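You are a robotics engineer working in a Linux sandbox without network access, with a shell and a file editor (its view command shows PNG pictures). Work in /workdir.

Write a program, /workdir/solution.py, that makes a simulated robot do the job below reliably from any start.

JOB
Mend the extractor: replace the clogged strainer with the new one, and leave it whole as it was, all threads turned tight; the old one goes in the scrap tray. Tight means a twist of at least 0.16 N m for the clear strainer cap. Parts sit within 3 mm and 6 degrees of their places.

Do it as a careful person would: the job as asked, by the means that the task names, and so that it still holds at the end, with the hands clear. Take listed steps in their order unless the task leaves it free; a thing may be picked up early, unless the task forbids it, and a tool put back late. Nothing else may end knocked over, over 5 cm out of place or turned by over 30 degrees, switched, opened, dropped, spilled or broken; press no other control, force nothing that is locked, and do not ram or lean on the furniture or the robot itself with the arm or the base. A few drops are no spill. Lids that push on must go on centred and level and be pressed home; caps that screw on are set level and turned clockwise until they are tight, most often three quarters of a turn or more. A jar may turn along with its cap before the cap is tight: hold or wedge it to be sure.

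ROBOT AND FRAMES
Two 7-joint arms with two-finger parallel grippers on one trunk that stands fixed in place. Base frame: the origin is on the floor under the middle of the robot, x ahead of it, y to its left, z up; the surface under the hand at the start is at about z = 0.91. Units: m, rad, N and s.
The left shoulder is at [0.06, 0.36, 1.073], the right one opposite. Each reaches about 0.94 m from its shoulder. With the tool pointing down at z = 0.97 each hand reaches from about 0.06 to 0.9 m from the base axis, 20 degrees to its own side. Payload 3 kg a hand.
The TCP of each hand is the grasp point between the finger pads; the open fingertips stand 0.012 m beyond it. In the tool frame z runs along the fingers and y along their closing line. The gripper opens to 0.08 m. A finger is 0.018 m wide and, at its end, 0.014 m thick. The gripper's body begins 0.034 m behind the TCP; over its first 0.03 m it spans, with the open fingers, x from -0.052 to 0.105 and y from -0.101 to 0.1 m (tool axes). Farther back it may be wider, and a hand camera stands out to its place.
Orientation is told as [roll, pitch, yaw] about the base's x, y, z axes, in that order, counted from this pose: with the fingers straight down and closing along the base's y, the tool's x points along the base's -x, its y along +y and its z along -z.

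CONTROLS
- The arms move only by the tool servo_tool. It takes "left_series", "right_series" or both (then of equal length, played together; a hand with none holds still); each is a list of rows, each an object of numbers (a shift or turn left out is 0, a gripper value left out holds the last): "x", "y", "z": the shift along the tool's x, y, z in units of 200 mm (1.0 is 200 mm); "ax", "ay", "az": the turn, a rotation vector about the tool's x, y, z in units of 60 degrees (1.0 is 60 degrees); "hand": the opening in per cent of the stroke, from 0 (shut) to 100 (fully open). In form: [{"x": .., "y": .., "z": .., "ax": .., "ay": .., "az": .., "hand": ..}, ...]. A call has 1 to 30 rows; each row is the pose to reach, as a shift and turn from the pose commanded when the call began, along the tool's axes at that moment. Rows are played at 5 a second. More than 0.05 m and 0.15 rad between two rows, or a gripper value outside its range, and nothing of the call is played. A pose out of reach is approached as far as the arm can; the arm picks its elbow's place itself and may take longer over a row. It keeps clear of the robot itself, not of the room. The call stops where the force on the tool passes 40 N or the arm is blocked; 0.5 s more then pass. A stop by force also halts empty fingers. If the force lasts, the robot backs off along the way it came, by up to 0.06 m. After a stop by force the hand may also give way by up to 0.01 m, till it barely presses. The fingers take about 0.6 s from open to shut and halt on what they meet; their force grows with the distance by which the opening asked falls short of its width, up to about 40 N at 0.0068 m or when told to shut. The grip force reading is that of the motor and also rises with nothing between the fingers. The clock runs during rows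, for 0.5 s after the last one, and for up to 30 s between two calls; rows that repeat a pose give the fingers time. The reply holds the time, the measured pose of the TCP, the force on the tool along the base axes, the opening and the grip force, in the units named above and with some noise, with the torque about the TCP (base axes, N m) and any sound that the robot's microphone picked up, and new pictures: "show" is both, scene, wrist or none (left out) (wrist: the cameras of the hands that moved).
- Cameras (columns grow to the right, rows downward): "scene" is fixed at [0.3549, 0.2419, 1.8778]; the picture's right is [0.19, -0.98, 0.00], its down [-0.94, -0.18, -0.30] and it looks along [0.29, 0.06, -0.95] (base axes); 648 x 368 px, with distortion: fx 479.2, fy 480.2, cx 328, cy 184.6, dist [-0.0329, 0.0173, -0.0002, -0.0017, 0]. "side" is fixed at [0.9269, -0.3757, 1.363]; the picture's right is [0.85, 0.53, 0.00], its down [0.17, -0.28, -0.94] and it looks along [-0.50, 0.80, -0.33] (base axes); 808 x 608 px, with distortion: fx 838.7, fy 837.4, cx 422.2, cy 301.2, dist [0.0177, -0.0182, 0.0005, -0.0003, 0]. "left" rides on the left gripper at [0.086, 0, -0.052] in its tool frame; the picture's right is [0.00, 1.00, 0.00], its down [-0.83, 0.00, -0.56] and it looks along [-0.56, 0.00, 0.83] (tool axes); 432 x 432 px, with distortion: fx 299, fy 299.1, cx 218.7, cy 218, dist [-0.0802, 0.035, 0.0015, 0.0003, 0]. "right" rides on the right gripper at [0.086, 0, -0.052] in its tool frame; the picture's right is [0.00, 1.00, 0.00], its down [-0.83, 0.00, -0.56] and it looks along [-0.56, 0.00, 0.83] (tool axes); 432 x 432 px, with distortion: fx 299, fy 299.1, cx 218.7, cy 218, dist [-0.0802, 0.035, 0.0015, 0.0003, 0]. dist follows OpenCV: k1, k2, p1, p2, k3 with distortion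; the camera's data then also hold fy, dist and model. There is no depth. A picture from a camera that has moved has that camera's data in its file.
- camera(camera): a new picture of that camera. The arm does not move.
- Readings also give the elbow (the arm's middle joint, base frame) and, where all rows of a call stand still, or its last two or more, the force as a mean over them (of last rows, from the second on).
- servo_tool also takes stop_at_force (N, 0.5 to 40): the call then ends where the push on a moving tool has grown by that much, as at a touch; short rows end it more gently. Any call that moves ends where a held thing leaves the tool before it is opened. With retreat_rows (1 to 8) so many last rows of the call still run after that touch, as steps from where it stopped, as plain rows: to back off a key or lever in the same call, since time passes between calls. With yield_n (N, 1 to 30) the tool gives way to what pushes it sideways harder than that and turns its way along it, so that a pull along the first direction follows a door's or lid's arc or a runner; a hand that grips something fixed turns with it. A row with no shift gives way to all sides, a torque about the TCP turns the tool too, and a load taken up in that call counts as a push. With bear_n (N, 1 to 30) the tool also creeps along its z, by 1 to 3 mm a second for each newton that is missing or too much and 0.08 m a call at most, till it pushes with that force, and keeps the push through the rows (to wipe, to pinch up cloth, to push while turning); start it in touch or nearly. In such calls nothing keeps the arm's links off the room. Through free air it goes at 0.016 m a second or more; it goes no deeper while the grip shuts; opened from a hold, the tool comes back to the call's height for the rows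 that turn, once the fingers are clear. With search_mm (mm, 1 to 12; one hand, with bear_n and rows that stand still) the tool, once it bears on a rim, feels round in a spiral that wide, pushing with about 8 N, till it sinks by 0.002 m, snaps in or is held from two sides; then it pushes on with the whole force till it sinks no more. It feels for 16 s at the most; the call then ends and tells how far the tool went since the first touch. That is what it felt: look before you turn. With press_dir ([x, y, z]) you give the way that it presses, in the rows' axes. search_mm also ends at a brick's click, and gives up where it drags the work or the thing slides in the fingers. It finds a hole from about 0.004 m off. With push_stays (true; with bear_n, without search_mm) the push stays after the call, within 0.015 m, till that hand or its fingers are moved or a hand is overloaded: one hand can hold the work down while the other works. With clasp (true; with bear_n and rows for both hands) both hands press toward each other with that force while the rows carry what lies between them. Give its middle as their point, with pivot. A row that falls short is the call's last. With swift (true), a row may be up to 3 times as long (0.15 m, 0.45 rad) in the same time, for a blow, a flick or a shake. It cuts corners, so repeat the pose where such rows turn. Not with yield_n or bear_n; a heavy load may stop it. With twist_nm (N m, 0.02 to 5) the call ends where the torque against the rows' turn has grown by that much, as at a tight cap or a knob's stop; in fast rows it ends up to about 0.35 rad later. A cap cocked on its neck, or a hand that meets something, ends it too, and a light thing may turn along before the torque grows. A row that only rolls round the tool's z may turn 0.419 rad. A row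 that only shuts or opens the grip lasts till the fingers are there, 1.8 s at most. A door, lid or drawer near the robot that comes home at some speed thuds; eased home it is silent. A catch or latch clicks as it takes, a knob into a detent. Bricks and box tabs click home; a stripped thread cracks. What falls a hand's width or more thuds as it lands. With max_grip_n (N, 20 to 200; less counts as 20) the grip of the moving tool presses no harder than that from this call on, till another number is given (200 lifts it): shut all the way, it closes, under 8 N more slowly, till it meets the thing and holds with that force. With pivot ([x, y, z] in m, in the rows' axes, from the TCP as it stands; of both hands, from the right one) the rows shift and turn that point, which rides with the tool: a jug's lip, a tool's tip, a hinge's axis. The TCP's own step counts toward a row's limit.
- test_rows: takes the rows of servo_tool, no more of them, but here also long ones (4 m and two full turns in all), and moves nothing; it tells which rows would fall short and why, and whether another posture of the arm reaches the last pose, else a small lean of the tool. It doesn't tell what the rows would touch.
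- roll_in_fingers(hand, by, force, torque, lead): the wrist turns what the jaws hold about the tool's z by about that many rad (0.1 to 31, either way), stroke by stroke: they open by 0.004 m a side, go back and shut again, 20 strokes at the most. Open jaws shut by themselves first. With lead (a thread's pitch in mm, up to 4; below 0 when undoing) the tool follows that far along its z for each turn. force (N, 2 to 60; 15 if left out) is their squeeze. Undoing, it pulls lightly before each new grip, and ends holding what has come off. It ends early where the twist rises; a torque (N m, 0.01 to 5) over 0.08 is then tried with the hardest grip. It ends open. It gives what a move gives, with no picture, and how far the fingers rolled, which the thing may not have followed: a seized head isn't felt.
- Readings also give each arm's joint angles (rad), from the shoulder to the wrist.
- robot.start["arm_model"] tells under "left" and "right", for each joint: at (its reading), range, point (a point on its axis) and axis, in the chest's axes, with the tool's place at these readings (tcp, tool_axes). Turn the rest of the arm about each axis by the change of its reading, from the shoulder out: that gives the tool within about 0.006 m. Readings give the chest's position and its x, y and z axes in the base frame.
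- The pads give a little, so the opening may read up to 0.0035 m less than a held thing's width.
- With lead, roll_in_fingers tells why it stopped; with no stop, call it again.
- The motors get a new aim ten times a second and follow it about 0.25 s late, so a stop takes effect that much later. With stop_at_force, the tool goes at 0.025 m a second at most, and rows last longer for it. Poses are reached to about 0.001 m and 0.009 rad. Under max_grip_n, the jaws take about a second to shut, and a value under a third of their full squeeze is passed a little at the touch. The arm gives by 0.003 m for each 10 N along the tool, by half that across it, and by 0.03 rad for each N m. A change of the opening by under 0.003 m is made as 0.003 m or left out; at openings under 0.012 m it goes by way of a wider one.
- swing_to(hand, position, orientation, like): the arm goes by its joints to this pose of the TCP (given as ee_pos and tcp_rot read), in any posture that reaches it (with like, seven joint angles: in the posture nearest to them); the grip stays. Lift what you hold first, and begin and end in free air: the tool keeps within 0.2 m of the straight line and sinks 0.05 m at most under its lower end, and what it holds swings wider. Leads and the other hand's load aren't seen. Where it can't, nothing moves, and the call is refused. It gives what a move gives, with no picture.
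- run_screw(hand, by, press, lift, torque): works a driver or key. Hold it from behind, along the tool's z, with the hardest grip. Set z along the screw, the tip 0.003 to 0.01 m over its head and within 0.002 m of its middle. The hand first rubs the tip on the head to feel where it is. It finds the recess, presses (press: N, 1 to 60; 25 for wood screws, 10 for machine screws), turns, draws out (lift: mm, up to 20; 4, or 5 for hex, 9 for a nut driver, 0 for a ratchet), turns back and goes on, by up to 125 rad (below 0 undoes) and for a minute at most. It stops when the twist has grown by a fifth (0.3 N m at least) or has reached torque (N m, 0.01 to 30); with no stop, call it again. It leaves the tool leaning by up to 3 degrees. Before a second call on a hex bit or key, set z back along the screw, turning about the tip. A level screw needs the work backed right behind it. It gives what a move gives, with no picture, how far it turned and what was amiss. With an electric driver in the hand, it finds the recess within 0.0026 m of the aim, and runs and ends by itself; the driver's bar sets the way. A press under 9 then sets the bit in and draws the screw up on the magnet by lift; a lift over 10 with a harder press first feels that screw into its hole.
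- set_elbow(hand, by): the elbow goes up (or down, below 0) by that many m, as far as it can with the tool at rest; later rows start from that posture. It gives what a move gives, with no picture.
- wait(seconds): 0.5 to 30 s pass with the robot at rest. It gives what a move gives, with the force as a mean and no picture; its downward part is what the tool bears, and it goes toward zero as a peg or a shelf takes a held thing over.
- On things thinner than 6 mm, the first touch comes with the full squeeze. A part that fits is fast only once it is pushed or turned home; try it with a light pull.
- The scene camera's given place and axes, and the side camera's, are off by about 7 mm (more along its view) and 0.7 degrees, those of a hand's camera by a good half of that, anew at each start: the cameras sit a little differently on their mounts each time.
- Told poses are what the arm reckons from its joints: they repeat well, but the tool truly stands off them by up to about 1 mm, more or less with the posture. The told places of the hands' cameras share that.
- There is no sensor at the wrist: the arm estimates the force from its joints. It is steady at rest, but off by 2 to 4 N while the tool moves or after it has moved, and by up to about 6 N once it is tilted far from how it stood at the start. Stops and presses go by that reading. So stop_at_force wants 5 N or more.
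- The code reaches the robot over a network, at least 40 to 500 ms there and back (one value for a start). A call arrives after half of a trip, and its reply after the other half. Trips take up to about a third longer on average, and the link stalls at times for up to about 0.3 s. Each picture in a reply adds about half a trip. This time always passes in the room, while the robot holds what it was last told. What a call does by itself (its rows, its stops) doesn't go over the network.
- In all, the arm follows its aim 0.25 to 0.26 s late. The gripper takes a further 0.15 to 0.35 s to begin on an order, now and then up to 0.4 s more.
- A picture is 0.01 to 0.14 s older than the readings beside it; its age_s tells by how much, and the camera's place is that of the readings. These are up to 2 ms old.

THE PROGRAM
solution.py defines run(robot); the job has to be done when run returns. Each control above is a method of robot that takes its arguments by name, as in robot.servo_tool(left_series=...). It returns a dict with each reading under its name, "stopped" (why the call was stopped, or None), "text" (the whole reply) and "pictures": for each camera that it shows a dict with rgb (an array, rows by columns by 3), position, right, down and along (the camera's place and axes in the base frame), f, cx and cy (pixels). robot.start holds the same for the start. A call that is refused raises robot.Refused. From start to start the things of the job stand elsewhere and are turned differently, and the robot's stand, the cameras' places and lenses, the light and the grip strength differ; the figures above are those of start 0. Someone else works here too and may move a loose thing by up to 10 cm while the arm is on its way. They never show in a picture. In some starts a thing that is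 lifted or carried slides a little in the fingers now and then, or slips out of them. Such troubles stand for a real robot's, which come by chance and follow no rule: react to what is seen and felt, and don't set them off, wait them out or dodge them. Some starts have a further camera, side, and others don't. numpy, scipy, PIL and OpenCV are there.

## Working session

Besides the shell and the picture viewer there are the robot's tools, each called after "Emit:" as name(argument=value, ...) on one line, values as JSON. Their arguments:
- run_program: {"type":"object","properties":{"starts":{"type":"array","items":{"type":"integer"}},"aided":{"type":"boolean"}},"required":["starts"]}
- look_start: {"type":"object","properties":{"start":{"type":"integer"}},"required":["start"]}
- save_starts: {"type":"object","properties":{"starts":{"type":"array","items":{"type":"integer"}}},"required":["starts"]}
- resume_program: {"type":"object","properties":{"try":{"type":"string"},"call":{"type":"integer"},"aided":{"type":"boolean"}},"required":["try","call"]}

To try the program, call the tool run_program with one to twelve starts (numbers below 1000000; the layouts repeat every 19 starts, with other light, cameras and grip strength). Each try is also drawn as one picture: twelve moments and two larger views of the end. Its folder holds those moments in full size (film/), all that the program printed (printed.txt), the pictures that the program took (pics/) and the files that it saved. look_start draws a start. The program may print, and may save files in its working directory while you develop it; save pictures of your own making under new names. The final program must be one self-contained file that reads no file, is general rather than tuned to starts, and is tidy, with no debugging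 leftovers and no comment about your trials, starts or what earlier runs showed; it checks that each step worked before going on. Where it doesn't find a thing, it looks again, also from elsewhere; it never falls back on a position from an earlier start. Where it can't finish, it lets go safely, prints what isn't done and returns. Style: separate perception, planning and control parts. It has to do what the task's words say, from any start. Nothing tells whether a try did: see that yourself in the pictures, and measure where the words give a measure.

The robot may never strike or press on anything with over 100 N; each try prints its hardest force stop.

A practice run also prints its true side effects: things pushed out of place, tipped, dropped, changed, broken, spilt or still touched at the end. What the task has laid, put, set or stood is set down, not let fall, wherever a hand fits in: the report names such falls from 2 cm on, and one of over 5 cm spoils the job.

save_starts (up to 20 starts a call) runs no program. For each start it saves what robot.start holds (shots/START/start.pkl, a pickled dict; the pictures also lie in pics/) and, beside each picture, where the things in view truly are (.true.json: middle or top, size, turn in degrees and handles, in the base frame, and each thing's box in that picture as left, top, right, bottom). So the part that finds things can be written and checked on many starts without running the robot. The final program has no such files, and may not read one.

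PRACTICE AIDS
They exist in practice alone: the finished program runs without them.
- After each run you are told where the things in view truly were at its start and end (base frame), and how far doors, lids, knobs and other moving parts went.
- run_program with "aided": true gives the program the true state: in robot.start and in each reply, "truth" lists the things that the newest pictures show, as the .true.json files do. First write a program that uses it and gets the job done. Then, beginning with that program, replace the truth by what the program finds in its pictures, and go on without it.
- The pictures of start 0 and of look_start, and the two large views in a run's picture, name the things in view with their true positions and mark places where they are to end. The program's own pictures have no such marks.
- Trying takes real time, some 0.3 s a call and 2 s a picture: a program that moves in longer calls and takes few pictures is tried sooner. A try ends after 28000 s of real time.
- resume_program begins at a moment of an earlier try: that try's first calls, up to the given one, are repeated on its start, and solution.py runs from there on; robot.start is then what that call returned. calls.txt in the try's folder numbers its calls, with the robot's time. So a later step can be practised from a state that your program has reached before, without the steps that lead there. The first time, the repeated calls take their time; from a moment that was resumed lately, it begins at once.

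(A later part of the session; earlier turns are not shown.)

```bash
cd /workdir; cat src/p0_head.py src/p6_plan.py
```

```text
"""Replaces the extractor's clogged strainer with the new one and screws the clear cap back on."""
from contextlib import suppress
from dataclasses import dataclass, field, replace
from itertools import chain, combinations, islice, product

import cv2
import numpy as np
from scipy import ndimage
from scipy.optimize import least_squares
from scipy.spatial.transform import Rotation

# ---------------------------------------------------------------------------------------------------------
# Sizes (m) and geometry
# ---------------------------------------------------------------------------------------------------------

COUNTER_HEIGHT = 0.91
DECK = 0.075                 # over the counter: the extractor's top, on which the strainer stands
CAP_SEAT = 0.085             # the rim of the tight cap
NECK_TOP = 0.101
TANK_TOP = 0.108
TRAY_FLOOR = 0.004
TRAY_RIM = 0.025
TRAY_HALF = np.array([0.055, 0.045])
BODY_MIDDLE, BODY_HALF = 0.043, np.array([0.085, 0.060])      # from the neck's axis toward the tank
TANK_MIDDLE, TANK_HALF = 0.083, np.array([0.037, 0.051])
WALL_DISTANCE = 0.168        # from the neck's axis: the extractor's far end and a little more
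THREAD_LEAD = 0.004 / (2 * np.pi)
UP = np.array([0.0, 0.0, 1.0])


def unit(vectors):
    return vectors / np.maximum(np.linalg.norm(vectors, axis=-1, keepdims=True), 1e-12)


def lattice(*ranges):
    return np.stack(np.meshgrid(*ranges, indexing="ij"), -1).reshape(-1, len(ranges))


def span(half, step):
    count = int(round(half / step))
    return np.arange(-count, count + 1) * step


def at_height(xy, height):
    return np.concatenate([xy, np.broadcast_to(np.asarray(height)[..., None], xy.shape[:-1] + (1,))], -1)


def heading(angle):
    return np.stack([np.cos(angle), np.sin(angle), np.zeros_like(angle)], -1)


def angle_between(a, b):
    return float(np.arccos(np.clip(a @ b, -1, 1)))


def wrapped(angle):
    return (angle + np.pi) % (2 * np.pi) - np.pi


@dataclass
class Footprint:
    """Where a flat-bottomed thing stands on the counter, and how it is turned."""
    xy: np.ndarray
    yaw: float

    def to_base(self, local):
        c, s = np.cos(self.yaw), np.sin(self.yaw)
        return self.xy + np.asarray(local) @ np.array([[c, s], [-s, c]])

    def to_local(self, xy):
        c, s = np.cos(self.yaw), np.sin(self.yaw)
        return (xy - self.xy) @ np.array([[c, -s], [s, c]])


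@dataclass
class Placement:
    """A round part's middle and the direction from its foot to its top."""
    centre: np.ndarray
    axis: np.ndarray

    @property
    def tilt(self):
        return angle_between(self.axis, UP)

    @property
    def azimuth(self):
        return np.arctan2(self.axis[1], self.axis[0])


@dataclass
class Pose:
    """The tool's place and orientation. At zero angles the fingers point down."""
    position: np.ndarray
    yaw: float = 0.0
    pitch: float = 0.0
    roll: float = 0.0

    @property
    def axes(self):
        return Rotation.from_euler("xyz", [self.roll, self.pitch, self.yaw]).as_matrix() * [-1, 1, -1]

    def shifted(self, shift):
        return replace(self, position=self.position + shift)

    def at_level(self, height):
        return self.shifted((height - self.position[2]) * UP)

    def to_base(self, points):
        return self.position + points @ self.axes.T

    def toward(self, goal, share):
        return Pose(*(mine + share * (other - mine) for mine, other in zip(vars(self).values(), vars(goal).values())))


@dataclass
class Hold:
    """A part's middle between the fingers, and how far its top leans toward the camera, in the tool's frame."""
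    x: float
    z: float
    lean: float

    def placement(self, pose):
        return Placement(pose.to_base([self.x, 0, self.z]), pose.axes @ [np.sin(self.lean), 0, -np.cos(self.lean)])

    def pose_for(self, centre, yaw, tilt=0.0):
        """The tool's pose that puts the part's middle there, with its top tilted toward the yaw's heading."""
        pose = Pose(np.zeros(3), yaw, wrapped(self.lean + tilt))
        return pose.shifted(centre - self.placement(pose).centre)

    @staticmethod
    def of(placement, pose):
        centre, axis = (placement.centre - pose.position) @ pose.axes, placement.axis @ pose.axes
        return Hold(centre[0], centre[2], np.arctan2(axis[0], -axis[2]))


@dataclass
class Scene:
    """What is known of the workplace."""
    counter: float = COUNTER_HEIGHT
    wall: float = np.inf             # the y that nothing may pass, left of the extractor
    extractor: Footprint = None      # origin on the neck's axis, x toward the tank
    tray: Footprint = None
    parts: dict = field(default_factory=dict)           # placements of the parts whose place is known
    lost: dict = field(default_factory=dict)            # where the parts that are being sought were last seen
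    bare: tuple = None               # bare points of the counter, and the bare radius round each

    def on_neck(self, part, foot):
        """A part upright on the neck's axis, with its foot that high over the counter."""
        return Placement(at_height(self.extractor.xy, self.counter + foot + part.height / 2), UP)

    def level(self, xy):
        """The height on which a thing would rest there."""
        local = self.extractor.to_local(xy)
        height = DECK * (np.abs(local - [BODY_MIDDLE, 0]) < BODY_HALF).all(-1)
        height = np.where((np.abs(local - [TANK_MIDDLE, 0]) < TANK_HALF).all(-1), TANK_TOP, height)
        return self.counter + np.where(self.in_tray(xy), TRAY_FLOOR, height)

    def in_tray(self, xy):
        return (np.abs(self.tray.to_local(xy)) < TRAY_HALF).all(-1)

    def off_neck(self, placement):
        return np.linalg.norm(placement.centre[:2] - self.extractor.xy)

    def lose_track(self, part):
        self.lost[part] = self.parts.pop(part).centre

    def note(self, part, placement):
        self.lost.pop(part, None)
        self.parts[part] = placement

    def move_extractor(self, footprint):
        """Takes a new place for the extractor, and for the parts in or on its neck."""
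        for part, placement in self.parts.items():
            if self.off_neck(placement) < 0.01:
                self.parts[part] = replace(placement, centre=at_height(footprint.xy, placement.centre[2]))
        self.extractor = footprint
# ---------------------------------------------------------------------------------------------------------
# Planning
# ---------------------------------------------------------------------------------------------------------

SHOULDER = np.array([0.06, 0.36, 1.073])
ARM_LENGTH = 0.70            # shoulder to wrist
CAMERA_PLACE = np.array([0.086, 0.0, -0.052])
CAMERA_LOOK = np.array([-0.56, 0.0, 0.83])
YAWS = np.arange(-3.2, 1.91, 0.1)
EASY_YAW = 0.2
MAX_PITCH = 1.25
FULL_OPENING = 0.08
OPENING_PLAY = (0.024, 0.01)       # by how much the fingers are wider than what they go round
GRIP_DEPTH = 0.011           # of the TCP under a part's end
APPROACH = 0.034             # the last stretch of a descent, which is made by touch
TRAVEL_HEIGHT = 0.06         # of the fingers or their load over the counter
ROOMY, TIGHT = 0.022, 0.002  # clearances
CALIBRATION_POSES = (        # from the counter under the neck
    Pose(np.array([0.0, 0.0, 0.22]), -1.3), Pose(np.array([-0.01, -0.01, 0.19]), -0.6),
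    Pose(np.array([-0.03, -0.05, 0.25]), 0.0, -0.15, 0.3), Pose(np.array([0.02, 0.0, 0.21]), 0.0, 0.35),
    Pose(np.array([0.0, -0.01, 0.24]), 0.9), Pose(np.array([0.0, 0.0, 0.22]), 1.84),
    Pose(np.array([0.0, 0.0, 0.175]), 1.3))
OVERVIEWS = ((-0.06, -0.13, 0.0, 0.2), (0.02, -0.22, 0.0, 0.1), (-0.09, 0.03, 1.2, 0.2), (0.17, 0.0, 0.8, -0.1),
             (-0.03, -0.42, -0.6, 0.1), (0.2, -0.25, 0.0, -0.1))          # aim from the neck, yaw, pitch
SCOUTING_POSES = (Pose(np.array([0.40, 0.33, 1.25]), 0.2, 0.1), Pose(np.array([0.28, 0.33, 1.27]), 0.3, 0.35),
                  Pose(np.array([0.50, 0.25, 1.22]), 0.6), Pose(np.array([0.40, 0.10, 1.25])))
RIGHT_HAND_ASIDE = Pose(np.array([0.38, -0.25, 1.25]))


def opening_for(part):
    return part.width + OPENING_PLAY[0]


def hand_points(opening):
    """Points on the gripper's body, camera and fingers, in the tool's frame."""
    palm = lattice(span(0.033, 0.0165), span(0.102, 0.0146), [-0.034, -0.1])
    camera = lattice(np.linspace(-0.054, 0.107, 12), span(0.025, 0.025), [-0.036, -0.08])
    finger = np.vstack([lattice(span(0.009, 0.009), [0, 0.007, 0.014], [0.012, -0.008]),
                        lattice([-0.011, 0.011], [0.008, 0.028], [-0.025])]) + [0, opening / 2, 0]
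    return np.vstack([palm, camera, finger, finger * [1, -1, 1]])


def load_points(part, hold):
    """Points round both ends of a held part, in the tool's frame."""
    axis, across = np.array([[np.sin(hold.lean), 0, -np.cos(hold.lean)], [np.cos(hold.lean), 0, np.sin(hold.lean)]])
    angles, ends = lattice(np.arange(8) * np.pi / 4, [-0.5, 0.5]).T[..., None]
    rim = np.cos(angles) * across + np.sin(angles) * [0, 1, 0]
    return [hold.x, 0, hold.z] + ends * part.height * axis + part.radius * rim


def wrist_place(pose):
    """The wrist's joint stands behind the tool and off its axis, toward the shoulder."""
    along = pose.axes[:, 2]
    behind = pose.position - 0.21 * along
    inward = unit((SHOULDER - behind) * [1, 1, 0])
    return behind + 0.088 * unit(inward - (inward @ along) * (along - UP) / (1 - along[2]))


def within_reach(pose):
    return np.linalg.norm(wrist_place(pose) - SHOULDER) < ARM_LENGTH


def obstacles(scene, without):
    """Boxes as footprint, half sizes and top."""
    def box(frame, middle, half, height):
        return Footprint(frame.to_base(middle), frame.yaw), np.array(half), scene.counter + height

    if scene.extractor:
        yield box(scene.extractor, [BODY_MIDDLE, 0], BODY_HALF, DECK)
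        yield box(scene.extractor, [TANK_MIDDLE, 0], TANK_HALF, TANK_TOP)
        yield box(scene.extractor, [0, 0], [0.022, 0.022], NECK_TOP)
    if scene.tray:
        yield box(scene.tray, [0, 0], TRAY_HALF, TRAY_FLOOR)
        for side in (1, -1):
            yield box(scene.tray, [side * (TRAY_HALF[0] - 0.003), 0], [0.003, TRAY_HALF[1]], TRAY_RIM)
            yield box(scene.tray, [0, side * (TRAY_HALF[1] - 0.003)], [TRAY_HALF[0], 0.003], TRAY_RIM)
    for part, placement in scene.parts.items():
        if part not in without:
            half = [part.rest_height(placement.tilt + np.pi / 2), part.radius]
            yield (Footprint(placement.centre[:2], placement.azimuth), np.array(half),
                   placement.centre[2] + part.rest_height(placement.tilt))


def gaps(scene, points, without=(), vertical=2.0):
    """How far points keep from everything, with a lost part standing on any of it. Heights are known best,
    so they count `vertical` times."""
    points = points - max([part.height for part in scene.lost], default=0.0) * UP
    nearest = np.minimum(vertical * (points[..., 2] - scene.counter), scene.wall - points[..., 1])
    for footprint, half, top in obstacles(scene, without):
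        beyond = np.concatenate([np.abs(footprint.to_local(points[..., :2])) - half,
                                 vertical * (points[..., 2:] - top)], -1)
        nearest = np.minimum(nearest, np.linalg.norm(np.maximum(beyond, 0), axis=-1) + np.minimum(beyond.max(-1), 0))
    return nearest


def clearances(scene, poses, points, without=()):
    """For each pose, how far the tool's points and the wrist keep from everything."""
    tool = gaps(scene, np.array([pose.to_base(points) for pose in poses]), without).min(1)
    wrist = gaps(scene, np.array([wrist_place(pose) for pose in poses]), without, 1.0) - 0.065
    return np.minimum(tool, wrist)


def ranked(scene, poses, costs, points, without=()):
    """The clear poses within reach that differ from one another, the cheapest and roomiest first."""
    usable = [i for i, pose in enumerate(poses) if within_reach(pose) and within_reach(pose.shifted(0.08 * UP))]
    if not usable:
        return []
    room = clearances(scene, [poses[i] for i in usable], points, without)
    chosen = []
    for k in np.argsort(np.array(costs)[usable] + 2 * np.maximum(0.008 - room, 0) - np.minimum(room, ROOMY)):
        pose = poses[usable[k]]
        novel = all(abs(pose.yaw - other.yaw) + abs(pose.pitch - other.pitch) > 0.29 for other in chosen)
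        if novel and room[k] > TIGHT:
            chosen.append(pose)
    return chosen


def between(start, goal, step, turn):
    """Even steps from one pose to another, without the first."""
    angle = np.linalg.norm([goal.yaw - start.yaw, goal.pitch - start.pitch, goal.roll - start.roll])
    count = int(max(1, np.ceil(np.linalg.norm(goal.position - start.position) / step), np.ceil(angle / turn)))
    return [start.toward(goal, (i + 1) / count) for i in range(count)]


def through(corners, step=0.03, turn=0.11):
    return [pose for start, goal in zip(corners, corners[1:]) for pose in between(start, goal, step, turn)]


def orbit(pose, xy, angle, turn):
    """Poses that follow the cap's thread about a vertical axis; a positive angle undoes it."""
    count = int(np.ceil(abs(angle) / turn))
    return [replace(pose, yaw=pose.yaw + done, position=at_height(Footprint(xy, done).to_base(pose.position[:2] - xy),
                                                                  pose.position[2] + THREAD_LEAD * done))
            for done in angle * np.arange(1, count + 1) / count]


def route(scene, start, goal, points):
    """Corners of a way up, across and down, as low as is roomy and, if need be, bent away from the wall."""
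    def raised(pose, rise):
        floor = scene.counter + TRAVEL_HEIGHT - (points @ pose.axes[2]).min()
        return pose.at_level(max(pose.position[2], floor + rise))

    best, best_room = None, -np.inf
    for rise, dodge in sorted(lattice(np.arange(0, 0.22, 0.01), [0, 0.05, 0.11]).tolist(), key=sum):
        across = [raised(start, rise), raised(goal, rise)]
        if dodge:
            across[1:1] = [pose.shifted([0, -dodge, 0]) for pose in across]
        room = clearances(scene, across[:1] + through(across, 0.012, 0.15), points).min()
        if room > best_room + 0.001:
            best, best_room = across, room
        if room >= ROOMY:
            break
    return [start] + best + [goal]


def viewpoint(target, distance, yaw, pitch):
    """The pose from which the hand's camera looks at a target."""
    pose = Pose(np.zeros(3), yaw, pitch)
    return pose.shifted(target - pose.to_base(CAMERA_PLACE + distance * CAMERA_LOOK))


def overview_poses(scene):
    """Clear poses within reach that together show the counter round the extractor."""
    poses = []
    for x, y, yaw, pitch in OVERVIEWS:
        target = at_height(scene.extractor.xy + [x, y], scene.counter)
        options = [viewpoint(target, distance, yaw, pitch) for distance in (0.42, 0.37, 0.32)]
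        poses += [pose for pose, room in zip(options, clearances(scene, options, hand_points(FULL_OPENING)))
                  if room > ROOMY and within_reach(pose)][:1]
    return poses


def viewpoints_round(scene, target):
    """Three clear poses that look at a target from different sides."""
    poses = [viewpoint(target, distance, yaw, pitch)
             for distance, yaw, pitch in lattice([0.2, 0.26, 0.34], np.arange(-1.8, 1.81, 0.3), [0.2, 0, -0.25, -0.5])]
    room = clearances(scene, poses, hand_points(FULL_OPENING))
    poses = [pose for pose, gap in zip(poses, room) if gap > ROOMY and within_reach(pose)]
    chosen = []

    def merit(pose):
        eye = pose.to_base(CAMERA_PLACE) - target
        apart = min([angle_between(unit(eye), unit(other.to_base(CAMERA_PLACE) - target)) for other in chosen] + [0.8])
        return apart - 2 * np.linalg.norm(eye) - 0.3 * abs(pose.pitch) - 0.02 * abs(pose.yaw - EASY_YAW)

    while poses and len(chosen) < 3:
        chosen.append(max(poses, key=merit))
    return sorted(chosen, key=lambda pose: pose.yaw)


def stances(part):
    """Tilts in which a part can be set down, each with its cost; a slightly tilted one rocks back upright."""
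    rocking = 0.4 * np.arctan2(part.radius, part.height / 2)
    price = 0.0 if part is OLD else 0.3
    return ((0.0, 0.0), (rocking, 0.03), (-rocking, 0.03), (np.pi / 2, price), (-np.pi / 2, price), (np.pi, 2 * price))


def settled(scene, part, placement):
    """How a part comes to rest that is let go like this."""
    if abs(placement.axis[2]) > 0.7:
        axis = np.sign(placement.axis[2]) * UP
        xy = (placement.centre - placement.axis * axis[2] * part.height / 2)[:2]
    else:
        axis, xy = heading(placement.azimuth), placement.centre[:2]
    return Placement(at_height(xy, scene.level(xy) + part.rest_height(np.arccos(axis[2]))), axis)


def set_down_cost(part, hold):
    """The cost of the best stance that this hold allows on a bare counter."""
    costs = [1.0]
    for tilt, cost in stances(part):
        pose = hold.pose_for(part.rest_height(tilt) * UP, 0.0, tilt)
        if abs(pose.pitch) < MAX_PITCH and pose.to_base(hand_points(opening_for(part)))[:, 2].min() > 0.004:
            costs.append(cost + 0.02 * abs(pose.pitch))
    return min(costs)


def grasps(scene, part, opening):
    """Poses that take a part by its wall, near its upper end, and allow it to be stood up as far as may be."""
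    placement = scene.parts[part]
    end = 1 if placement.tilt < 2.2 else -1
    point = placement.centre + end * (part.height / 2 - GRIP_DEPTH) * placement.axis
    if np.sin(placement.tilt) < 0.12:
        families = [YAWS]
    else:
        yaws = placement.azimuth + np.pi * np.arange(-2, 2)
        families = [[yaw] for yaw in yaws if YAWS[0] <= yaw <= YAWS[-1]]
        point = point + 0.004 * np.sin(placement.tilt) * UP
    poses, costs = [], []
    for yaws in families:
        for pitch in span(1.2, 0.1):
            cost = set_down_cost(part, Hold.of(placement, Pose(point, yaws[0], pitch))) + 0.03 * abs(pitch)
            poses += [Pose(point, yaw, pitch) for yaw in yaws]
            costs += [cost + 0.002 * abs(yaw - EASY_YAW) for yaw in yaws]
    return ranked(scene, poses, costs, hand_points(opening), without=[part])


def end_grasps(scene, part, opening):
    """Poses that take a lying part by its two ends."""
    placement = scene.parts[part]
    point = placement.centre + (part.radius - 0.008) * UP
    yaws = placement.azimuth + np.pi * np.arange(-2.5, 2)
    poses = [Pose(point, yaw, pitch) for yaw in yaws if YAWS[0] <= yaw <= YAWS[-1] for pitch in span(1.0, 0.1)]
    return ranked(scene, poses, [0.03 * abs(pose.pitch) for pose in poses], hand_points(opening), without=[part])


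def clear_poses(scene, part, grasp):
    """Poses that leave a lying part, taken by its ends in this pose, out in the open."""
    shifts = [at_height(xy, scene.counter + part.radius) - scene.parts[part].centre for xy in free_spots(scene, part)]
    return ranked(scene, [grasp.shifted(shift) for shift in shifts], 0.003 * np.arange(len(shifts)),
                  hand_points(FULL_OPENING), without=[part])


def set_down_poses(scene, part, hold, spots):
    """Poses that leave a held part at rest on one of the spots; lying, it is turned to be easily taken again."""
    poses, costs = [], []
    for (rank, xy), (tilt, cost) in product(enumerate(spots), stances(part)):
        centre = at_height(xy, scene.level(xy) + part.rest_height(tilt))
        pitch = wrapped(hold.lean + tilt)
        if abs(pitch) < MAX_PITCH:
            poses += [hold.pose_for(centre, yaw, tilt) for yaw in YAWS]
            costs += list(cost + 0.003 * rank + 0.03 * abs(pitch) + 0.002 * abs(YAWS - (1.5 if tilt > 1 else EASY_YAW)))
    return ranked(scene, poses, costs, hand_points(opening_for(part)))


def free_spots(scene, part):
    """Bare places near the extractor where a part can be put aside, the best first."""
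    xy, bare = scene.bare
    room = np.minimum(bare, gaps(scene, at_height(xy, scene.counter + 0.02), vertical=10.0))
    for other in scene.parts.values():
        room = np.minimum(room, np.linalg.norm(xy - other.centre[:2], axis=1) - 0.03)
    room = np.where(scene.in_tray(xy), 0, room)
    stretch = np.linalg.norm(xy - SHOULDER[:2], axis=1)
    costs = (np.linalg.norm(xy - scene.extractor.xy, axis=1) - 6 * np.minimum(room, 0.07)
             + 3 * np.maximum(stretch - 0.68, 0))
    left, spots = [i for i in np.argsort(costs) if room[i] > part.radius + 0.012], []
    while len(left) and len(spots) < 8:
        spots.append(xy[left[0]])
        left = np.array(left)[np.linalg.norm(xy[left] - spots[-1], axis=1) > 0.05]
    return spots
```

```bash
cd /workdir; cat src/p7_arm.py src/p8_hand.py
```

```text
# ---------------------------------------------------------------------------------------------------------
# Control
# ---------------------------------------------------------------------------------------------------------

ROWS_PER_CALL = 26


class Setback(Exception):
    """Something went wrong that is worth another try."""


class OutOfGrasp(Setback):
    """The fingers can't get round a part."""


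class Arm:
    """One arm, moved by poses in the base frame."""

    def __init__(self, robot, side):
        self.robot, self.side = robot, side
        self.readings = robot.start
        self.mount_error = None

    def reading(self, name):
        return np.array(self.readings[f"{self.side}_{name}"], float)

    @property
    def pose(self):
        roll, pitch, yaw = self.reading("tcp_rot")
        return Pose(self.reading("ee_pos"), yaw - 2 * np.pi if yaw > 2.5 else yaw, pitch, roll)

    @property
    def opening(self):
        return float(self.reading("gripper_width"))

    def series(self, poses, opening=None):
        here, rows = self.pose, []
        for pose in poses:
            shift = (pose.position - here.position) @ here.axes / 0.2
            turn = Rotation.from_matrix(here.axes.T @ pose.axes).as_rotvec() / (np.pi / 3)
            rows.append(dict(zip(("x", "y", "z", "ax", "ay", "az"), np.r_[shift, turn].tolist())))
            if opening is not None:
                rows[-1]["hand"] = 100 * min(opening / FULL_OPENING, 1.0)
        return {f"{self.side}_series": rows}

    def play(self, poses, opening=None, **options):
        """Plays poses as rows. Gives why the arm stopped early, or None."""
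        count = int(np.ceil(len(poses) / ROWS_PER_CALL))
        for rows in np.array_split(np.arange(len(poses)), count):
            if rows[0] and np.linalg.norm(poses[rows[0] - 1].position - self.pose.position) > 0.015:
                return "the way is out of reach"
            try:
                self.readings = self.robot.servo_tool(**self.series([poses[i] for i in rows], opening), **options)
            except self.robot.Refused as refusal:
                return str(refusal)
            if self.readings["stopped"]:
                return self.readings["stopped"]
        return None

    def move(self, corners, opening=None, **options):
        """Goes through poses in free air."""
        stopped = self.play(through([self.pose, *corners]) + [corners[-1]], opening, **options)
        if stopped:
            raise Setback(f"the arm stopped: {stopped}")

    def settle(self, goal):
        """Takes up what a move to the goal has left over."""
        for _ in range(2):
            if not self.is_at(goal, 0.0003, 0.004):
                self.move([goal])
        if not self.is_at(goal, 0.003, 0.04):
            raise Setback("a pose is out of reach")

    def is_at(self, goal, distance, angle):
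        here = self.pose
        return (np.linalg.norm(goal.position - here.position) < distance
                and Rotation.from_matrix(here.axes.T @ goal.axes).magnitude() < angle)

    def feel_toward(self, goal, force=6):
        """Goes slowly toward the goal. Tells whether something was met on the way."""
        return bool(self.play(between(self.pose, goal, 0.002, 0.02), stop_at_force=force))

    def reaches(self, corners):
        try:
            reply = self.robot.test_rows(**self.series(through([self.pose, *corners], 0.2, 0.6)))
        except self.robot.Refused:
            return False
        return "every row is in reach" in reply["text"]

    def set_fingers(self, opening, **options):
        self.play([self.pose] * 3, opening, **options)

    def wait(self, seconds):
        self.readings = self.robot.wait(seconds=seconds)

    def look(self):
        picture = self.robot.camera(camera=self.side)["pictures"][self.side]
        return hand_view(picture, self.mount_error, self.pose, self.opening)
STROKE = (-1.2, 1.5)         # the yaws between which the cap is turned
THREAD_START = 0.008         # of the cap over its seat, where the thread begins
TIGHT_TWIST = 0.55           # as read; the reading is off by up to 0.15 N m


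class Hand:
    """Moves the gripper through the scene, takes hold of parts, sets them down and turns the cap."""

    def __init__(self, arm, scene):
        self.arm, self.scene = arm, scene
        self.part = self.hold = None

    @property
    def load(self):
        return self.hold.placement(self.arm.pose)

    @property
    def holds_straight(self):
        return abs(self.hold.lean) < 0.15 and abs(self.hold.x) < 0.008

    @property
    def on_thread(self):
        return (self.part is CAP and self.scene.off_neck(self.load) < 0.005 and self.load.tilt < 0.12
                and self.foot_height < NECK_TOP + 0.002)

    @property
    def foot_height(self):
        return self.load.centre[2] - self.part.height / 2 - self.scene.counter

    def route_to(self, goal, opening=None):
        points = hand_points(opening or self.arm.opening)
        if self.part:
            points = np.vstack([points, load_points(self.part, self.hold)])
        return route(self.scene, self.arm.pose, goal, points)

    def travel(self, goal, opening=None):
        self.arm.move(self.route_to(goal, opening), opening)

    def first_reached(self, poses):
        return next((pose for pose in poses[:14]
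                     if self.arm.reaches(self.route_to(pose.shifted(APPROACH * UP)) + [pose])), None)

    def close_on(self, part, width):
        opening = self.arm.opening
        self.arm.set_fingers(0.0, max_grip_n=part.grip_force)
        self.arm.set_fingers(0.0)
        if abs(self.arm.opening - width) > 0.005:
            self.arm.set_fingers(opening)
            raise Setback(f"the fingers did not close on the {part.name}")

    def grip(self, part):
        self.close_on(part, part.width)
        self.part, self.hold = part, Hold.of(self.scene.parts.pop(part), self.arm.pose)

    def release(self):
        """Lets go of a part that rests on something, and rises clear of it."""
        part, placement = self.part, self.load
        self.arm.set_fingers(opening_for(part))
        self.scene.parts[part] = placement
        self.part = self.hold = None
        self.arm.move([self.arm.pose.shifted(0.055 * UP)])

    def check_grip(self):
        if self.part and self.arm.opening < self.part.radius:
            part = self.part
            self.scene.lost[part] = self.load.centre
            self.part = self.hold = None
            self.arm.set_fingers(opening_for(part))
            raise Setback(f"the {part.name} has slipped out of the fingers")

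    def check_hold(self):
        """Looks whether the part is still in the fingers, and whether it has slid. Gives the view."""
        view, pose = self.arm.look(), self.arm.pose
        sighting = fit_held(view, self.part, pose, self.hold)
        if sighting.score < MIN_HELD_SCORE:
            self.arm.wait(1.0)
        elif hold_differs(self.part, self.hold, Hold.of(sighting.placement, pose)):
            self.hold = Hold.of(sighting.placement, pose)
        self.check_grip()
        return view

    def lift(self):
        start = self.arm.pose
        if self.arm.feel_toward(start.shifted(0.012 * UP), force=14):
            self.arm.play([self.arm.pose.at_level(start.position[2])])
            raise Setback(f"the {self.part.name} did not come free")
        self.arm.move(between(self.arm.pose, start.shifted(APPROACH * UP), 0.012, 0.1))
        self.check_grip()

    def lower(self, goal):
        """Brings the load down to where the goal puts it. Gives how far over that place it came to rest."""
        centre, tilt = self.hold.placement(goal).centre, goal.pitch - self.hold.lean
        self.travel(goal.shifted(APPROACH * UP))
        self.check_hold()
        goal = self.hold.pose_for(centre, goal.yaw, tilt)
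        self.arm.settle(goal.shifted(APPROACH * UP))
        for _ in range(2):
            self.arm.feel_toward(goal.shifted(-0.012 * UP))
            self.check_grip()
            if self.load.centre[2] - centre[2] < 0.004:
                break
        return self.load.centre[2] - centre[2]

    def shift_by_ends(self, part, goal):
        """Carries the lying part whose ends are between the fingers until the tool is at the goal."""
        opening = self.arm.opening
        self.scene.lose_track(part)
        self.close_on(part, part.height)
        self.travel(goal.shifted(APPROACH * UP))
        self.arm.feel_toward(goal.shifted(-0.012 * UP))
        self.arm.set_fingers(opening)
        self.scene.lost[part] = goal.position

    def feel_for_opening(self):
        self.arm.play([self.arm.pose] * 5, bear_n=4, search_mm=4)
        self.check_grip()

    def turn_cap(self, angle, turn, **options):
        """Each call starts from where the cap holds the hand, so that the arm doesn't drag the extractor."""
        calls = int(np.ceil(abs(angle) / (turn * ROWS_PER_CALL)))
        for _ in range(calls):
            stopped = self.arm.play(orbit(self.arm.pose, self.load.centre[:2], angle / calls, turn), **options)
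            if stopped:
                return stopped
        return None

    def regrip_cap(self, xy, yaw):
        """Opens a little, turns back round the cap and takes it anew, straight and centred."""
        centre = at_height(xy, self.load.centre[2])
        self.arm.set_fingers(CAP.width + 0.016)
        self.hold = Hold(0.0, CAP.height / 2 - GRIP_DEPTH, 0.0)
        goal = self.hold.pose_for(centre, yaw)
        self.arm.move([goal])
        self.arm.settle(goal)
        self.close_on(CAP, CAP.width)

    def cap_is_free(self):
        """Pulls lightly: the hand follows a free cap, and is held back by one that is on its thread."""
        start = self.arm.pose
        self.arm.play([start.shifted(0.003 * UP)] * 2)
        if self.arm.pose.position[2] - start.position[2] > 0.0022:
            return True
        self.arm.play([self.arm.pose.shifted(-0.003 * UP)])
        return False

    def unscrew(self):
        xy = self.load.centre[:2]
        for _ in range(10):
            if self.cap_is_free():
                return
            self.regrip_cap(xy, STROKE[0])
            if self.turn_cap(STROKE[1] - STROKE[0], 0.11):
                raise Setback("the cap does not turn")
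        raise Setback("the cap does not come off")

    def start_thread(self):
        self.turn_cap(STROKE[0] - self.arm.pose.yaw, 0.11, bear_n=5)
        if self.foot_height > CAP_SEAT + THREAD_START + 0.003:
            raise Setback("the cap has not found its thread")

    def tighten(self):
        self.regrip_cap(self.scene.extractor.xy, STROKE[1])
        for _ in range(14):
            if self.arm.pose.yaw < STROKE[0] + 0.3:
                self.regrip_cap(self.scene.extractor.xy, STROKE[1])
            if self.turn_cap(STROKE[0] - self.arm.pose.yaw, 0.04, twist_nm=0.35) and self.nip_up():
                return
        raise Setback("the cap does not get tight")

    def nip_up(self):
        """Turns on in tiny steps. The cap is tight if the twist rises high, or stays well up."""
        twists = []
        for _ in range(32):
            self.turn_cap(-0.01, 0.01)
            twists.append(self.arm.reading("ft_torque")[2])
            if twists[-1] > TIGHT_TWIST:
                return True
        return min(twists[-22:]) > 0.35

    def recover(self):
        """After a setback: notes a loss, and lets go of a cap that may be on its thread."""
        self.arm.wait(1.5)
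        with suppress(Setback):
            self.check_grip()
            if self.on_thread:
                self.release()

    def let_go_below(self):
        """Sets the load down on whatever lies under it."""
        self.arm.feel_toward(self.arm.pose.at_level(self.scene.counter))
        self.release()
```

```bash
cd /workdir; cat src/p9_job.py
```

```text
# ---------------------------------------------------------------------------------------------------------
# The job
# ---------------------------------------------------------------------------------------------------------

class Scout:
    """Takes pictures and keeps the scene up to date."""

    def __init__(self, robot, hand):
        self.robot, self.hand, self.arm, self.scene = robot, hand, hand.arm, hand.scene

    def look_from(self, pose):
        self.hand.travel(pose, None if self.hand.part else FULL_OPENING)
        return self.arm.look()

    def views_from(self, poses):
        return (self.look_from(pose) for pose in poses if self.arm.reaches(self.hand.route_to(pose)))

    def look_round(self, target):
        return list(self.views_from(viewpoints_round(self.scene, target)))

    def overviews(self):
        return self.views_from(overview_poses(self.scene))

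    def scene_view(self):
        return View(self.robot.camera(camera="scene")["pictures"]["scene"])

    def spot_extractor(self):
        """Finds the extractor roughly, first from afar and then from nearer."""
        views = chain([self.scene_view()], self.views_from(SCOUTING_POSES))
        found = next(filter(None, (find_extractor(view, self.scene.counter) for view in views)), None)
        if found:
            self.scene.wall = found.xy[1] + WALL_DISTANCE
            view = self.look_from(viewpoint(at_height(found.xy, self.scene.counter + DECK), 0.27, 0.0, 0.15))
            found = find_extractor(view, self.scene.counter)
        if not found:
            raise Setback("the extractor was not found")
        return found.xy

    def survey(self):
        """Calibrates the hand's camera on the closed extractor, and finds the things of the job."""
        scene = self.scene
        neck = self.spot_extractor()
        views = [self.look_from(pose.shifted(at_height(neck, scene.counter))) for pose in CALIBRATION_POSES]
        mount_error, closed = calibrate_mount(views, neck, scene.counter)
        if closed.score < 0.65:
            raise Setback("the cap was not seen well enough")
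        self.arm.mount_error = mount_error
        neck, scene.counter = closed.placement.centre[:2], closed.placement.centre[2] - CLOSED.height / 2 - DECK
        scene.extractor, scene.wall = turn_extractor(views, neck, scene.counter), neck[1] + WALL_DISTANCE
        scene.parts = {CAP: scene.on_neck(CAP, CAP_SEAT), OLD: scene.on_neck(OLD, DECK)}
        scene.lost = {NEW: at_height(neck, scene.counter)}
        views = list(islice(self.overviews(), 2))
        scene.bare = bare_counter(views, neck, scene.counter)
        self.locate_tray(views[0])
        for view in views:
            sightings = search_part([view], NEW, scene, neck, 0.42, upright=True)
            if sightings and sightings[0].score > 0.65:
                scene.note(NEW, sightings[0].placement)
                return
        self.find(NEW)

    def locate_tray(self, first_view):
        """Finds the tray, in this view if it shows it. Gives how far it is from where it was thought to be."""
        views = chain([first_view], self.overviews())
        found = next(filter(None, (find_tray(view, self.scene.counter) for view in views)), None)
        if not found:
            raise Setback("the scrap tray was not found")
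        before, self.scene.tray = self.scene.tray or found, found
        return np.linalg.norm(found.xy - before.xy)

    def locate_extractor(self):
        for view in self.overviews():
            found = find_extractor(view, self.scene.counter)
            if found:
                self.scene.move_extractor(found)
                flange = self.scene.on_neck(FLANGE, DECK)
                views = self.look_round(flange.centre)
                sighting = fit_near(views, FLANGE, flange, reach=0.024) if views else None
                if sighting and sighting.likely:
                    self.scene.move_extractor(turn_extractor(views, sighting.placement.centre[:2], self.scene.counter))
                    return
        raise Setback("the extractor was not found")

    def check_neck(self, view):
        """Measures the neck's place anew. A held cap hides much of it, so then small changes don't count."""
        sighting = fit_near([view], FLANGE, self.scene.on_neck(FLANGE, DECK))
        if not sighting.likely:
            self.locate_extractor()
            raise Setback("the extractor was not where it had been")
        if self.hand.part is not CAP or self.scene.off_neck(sighting.placement) > 0.0035:
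            self.scene.move_extractor(replace(self.scene.extractor, xy=sighting.placement.centre[:2]))

    def confirm(self, part, view):
        """Checks that a part is where it is thought to be. Gives the small shift that was found."""
        expected = self.scene.parts[part]
        sighting = fit_near([view], part, expected)
        if not sighting.likely:
            self.scene.lose_track(part)
            raise Setback(f"the {part.name} is not where it was")
        self.scene.parts[part] = sighting.placement
        return sighting.placement.centre - expected.centre

    def check_cap_seated(self):
        seated = self.scene.on_neck(CAP, CAP_SEAT)
        views = self.look_round(seated.centre)
        sighting = fit_freely(views, CAP, seated) if views else Sighting(0.0, seated)
        height = sighting.placement.centre[2] - seated.centre[2]
        if not sighting.likely or height > 0.002 or sighting.placement.tilt > 0.1:
            raise Setback("the cap is not down on its seat")

    def inspect(self, part, around):
        """Looks for a part near a place from three sides. Tells whether it is there."""
        for _ in range(2):
            views = self.look_round(at_height(around[:2], self.scene.level(around[:2]) + part.radius))
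            sightings = search_part(views, part, self.scene, around, 0.11)
            if not sightings:
                return False
            placement = sightings[0].placement
            if np.linalg.norm(placement.centre[:2] - around[:2]) < 0.05:
                self.scene.note(part, placement)
                return True
            around = placement.centre
        return False

    def find(self, part):
        """Looks for a part where it was last seen, then wherever an overview suggests it."""
        scene, tried = self.scene, []
        for view in self.overviews():
            extractor = find_extractor(view, scene.counter) if not tried else None
            if extractor and np.linalg.norm(extractor.xy - scene.extractor.xy) > 0.015:
                self.locate_extractor()
            scene.tray = find_tray(view, scene.counter) or scene.tray
            for lead in self.leads(part, view):
                if all(np.linalg.norm(lead[:2] - other[:2]) > 0.04 for other in tried):
                    tried.append(lead)
                    if self.inspect(part, lead):
                        return
        raise Setback(f"the {part.name} was not found")

    def leads(self, part, view):
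        yield self.scene.lost[part]
        for sighting in search_part([view], part, self.scene, self.scene.extractor.xy - [0, 0.15], 0.42)[:3]:
            yield sighting.placement.centre


class Job:
    """The steps of the repair. Each can be begun again after a setback."""

    def __init__(self, robot):
        self.scene, self.arm, self.other_arm = Scene(), Arm(robot, "left"), Arm(robot, "right")
        self.hand = Hand(self.arm, self.scene)
        self.scout = Scout(robot, self.hand)

    def choose_grasp(self, part, planner, width):
        """The best pose and opening that the arm reaches, or None."""
        for play in OPENING_PLAY:
            goal = self.hand.first_reached(planner(self.scene, part, width + play))
            if goal:
                return goal, width + play
        return None

    def reach_round(self, part, goal, opening):
        """Brings the open fingers round a part, looking on the way whether it is still there."""
        for height in (0.075, APPROACH):
            self.hand.travel(goal.shifted(height * UP), opening)
            goal = goal.shifted(self.scout.confirm(part, self.arm.look()))
        self.arm.settle(goal.shifted(APPROACH * UP))
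        if self.arm.feel_toward(goal, force=8):
            self.scene.lose_track(part)
            raise Setback(f"something is in the way at the {part.name}")
        self.arm.settle(goal)
        expected = self.scene.parts[part]
        if np.linalg.norm(self.scout.confirm(part, self.arm.look())) > 0.006:
            raise Setback(f"the {part.name} has moved")
        self.scene.parts[part] = expected

    def shift_clear(self, part):
        """Takes a part that lies against something by its ends, and lays it down in the open."""
        lying = abs(self.scene.parts[part].axis[2]) < 0.25
        grasp = self.choose_grasp(part, end_grasps, part.height) if lying else None
        goals = clear_poses(self.scene, part, grasp[0]) if grasp else []
        if not goals:
            self.scene.lose_track(part)
            raise OutOfGrasp(f"the fingers can't get round the {part.name}")
        self.reach_round(part, *grasp)
        self.hand.shift_by_ends(part, goals[0])

    def take(self, part):
        if self.hand.part is part:
            return
        if part in self.scene.lost:
            self.scout.find(part)
        grasp = self.choose_grasp(part, grasps, part.width)
        if not grasp:
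            self.shift_clear(part)
            raise Setback(f"the {part.name} had to be moved clear")
        self.reach_round(part, *grasp)
        self.hand.grip(part)
        if self.hand.on_thread:
            self.hand.unscrew()
        self.hand.lift()

    def set_down(self, spots):
        """Sets the held part down on one of the spots. Gives a view of it."""
        part = self.hand.part
        goal = self.hand.first_reached(set_down_poses(self.scene, part, self.hand.hold, spots))
        if not goal:
            raise Setback(f"there is no room to set the {part.name} down")
        if self.hand.lower(goal) > 0.007:
            xy, room = self.scene.bare
            self.scene.bare = xy, np.minimum(room, np.linalg.norm(xy - self.hand.load.centre[:2], axis=1) - 0.03)
            raise Setback(f"something is under the {part.name}")
        self.hand.release()
        self.scene.parts[part] = settled(self.scene, part, self.scene.parts[part])
        view = self.arm.look()
        self.scout.confirm(part, view)
        return view

    def put_aside(self):
        if self.hand.part:
            self.set_down(free_spots(self.scene, self.hand.part))

    def bring_over_neck(self, part, foot, yaw):
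        """Takes a part and holds it over the neck. Gives the pose that puts its foot at that height there."""
        self.take(part)
        if self.hand.holds_straight:
            self.hand.travel(self.hand.hold.pose_for(self.scene.on_neck(part, foot + 0.06).centre, yaw))
            self.scout.check_neck(self.hand.check_hold())
        if not self.hand.holds_straight:
            self.put_aside()
            self.scene.lose_track(part)
            raise Setback(f"the {part.name} has to be taken anew")
        return self.hand.hold.pose_for(self.scene.on_neck(part, foot).centre, yaw)

    def take_cap_off(self):
        self.take(CAP)
        self.put_aside()

    def discard_old_strainer(self):
        try:
            self.take(OLD)
        except OutOfGrasp:
            if not self.scene.in_tray(self.scene.lost[OLD][:2]):
                raise
            del self.scene.lost[OLD]
            return
        for _ in range(3):
            self.hand.travel(Pose(at_height(self.scene.tray.xy, self.scene.counter + 0.16), self.arm.pose.yaw))
            if self.scout.locate_tray(self.hand.check_hold()) < 0.02:
                break
        self.scout.locate_tray(self.set_down([self.scene.tray.xy]))
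        if not self.scene.in_tray(self.scene.parts[OLD].centre[:2]):
            raise Setback("the clogged strainer is not in the tray")

    def insert_new_strainer(self):
        if self.hand.lower(self.bring_over_neck(NEW, DECK, EASY_YAW)) > 0.004:
            self.hand.feel_for_opening()
            self.arm.feel_toward(self.arm.pose.shifted((DECK - 0.005 - self.hand.foot_height) * UP))
        if self.hand.foot_height > DECK + 0.005:
            raise Setback("the new strainer did not go into the neck")
        self.hand.release()
        view = self.arm.look()
        self.scout.check_neck(view)
        self.scene.parts[NEW] = self.scene.on_neck(NEW, DECK)
        if np.linalg.norm(self.scout.confirm(NEW, view)) > 0.003:
            raise Setback("the new strainer is not seated")

    def screw_cap_on(self):
        if self.hand.lower(self.bring_over_neck(CAP, CAP_SEAT + THREAD_START, STROKE[1])) > 0.004:
            self.hand.feel_for_opening()
        self.hand.start_thread()
        self.hand.tighten()
        self.hand.release()
        self.scout.check_cap_seated()

    def prepare(self):
        self.other_arm.move([RIGHT_HAND_ASIDE])
        self.scout.survey()

    def withdraw(self):
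        if self.hand.part:
            self.hand.let_go_below()
        self.arm.move([self.arm.pose.at_level(max(self.arm.pose.position[2], self.scene.counter + 0.22))])

    def persist(self, step, tries):
        """Tells whether the step could be done."""
        for _ in range(tries):
            try:
                step()
                return True
            except Setback as setback:
                print(f"Setback: {setback}.")
                self.hand.recover()
        return False

    def run(self):
        steps = [("finding the things", self.prepare, 3), ("taking the cap off", self.take_cap_off, 10),
                 ("putting the clogged strainer in the tray", self.discard_old_strainer, 10),
                 ("putting the new strainer in", self.insert_new_strainer, 12),
                 ("screwing the cap on", self.screw_cap_on, 12)]
        while steps and self.persist(*steps[0][1:]):
            steps.pop(0)
        self.persist(self.put_aside, 3)
        self.persist(self.withdraw, 3)
        print("Not done: " + "; ".join(step[0] for step in steps) + "." if steps else "The extractor is mended.")


def run(robot):
    Job(robot).run()
```

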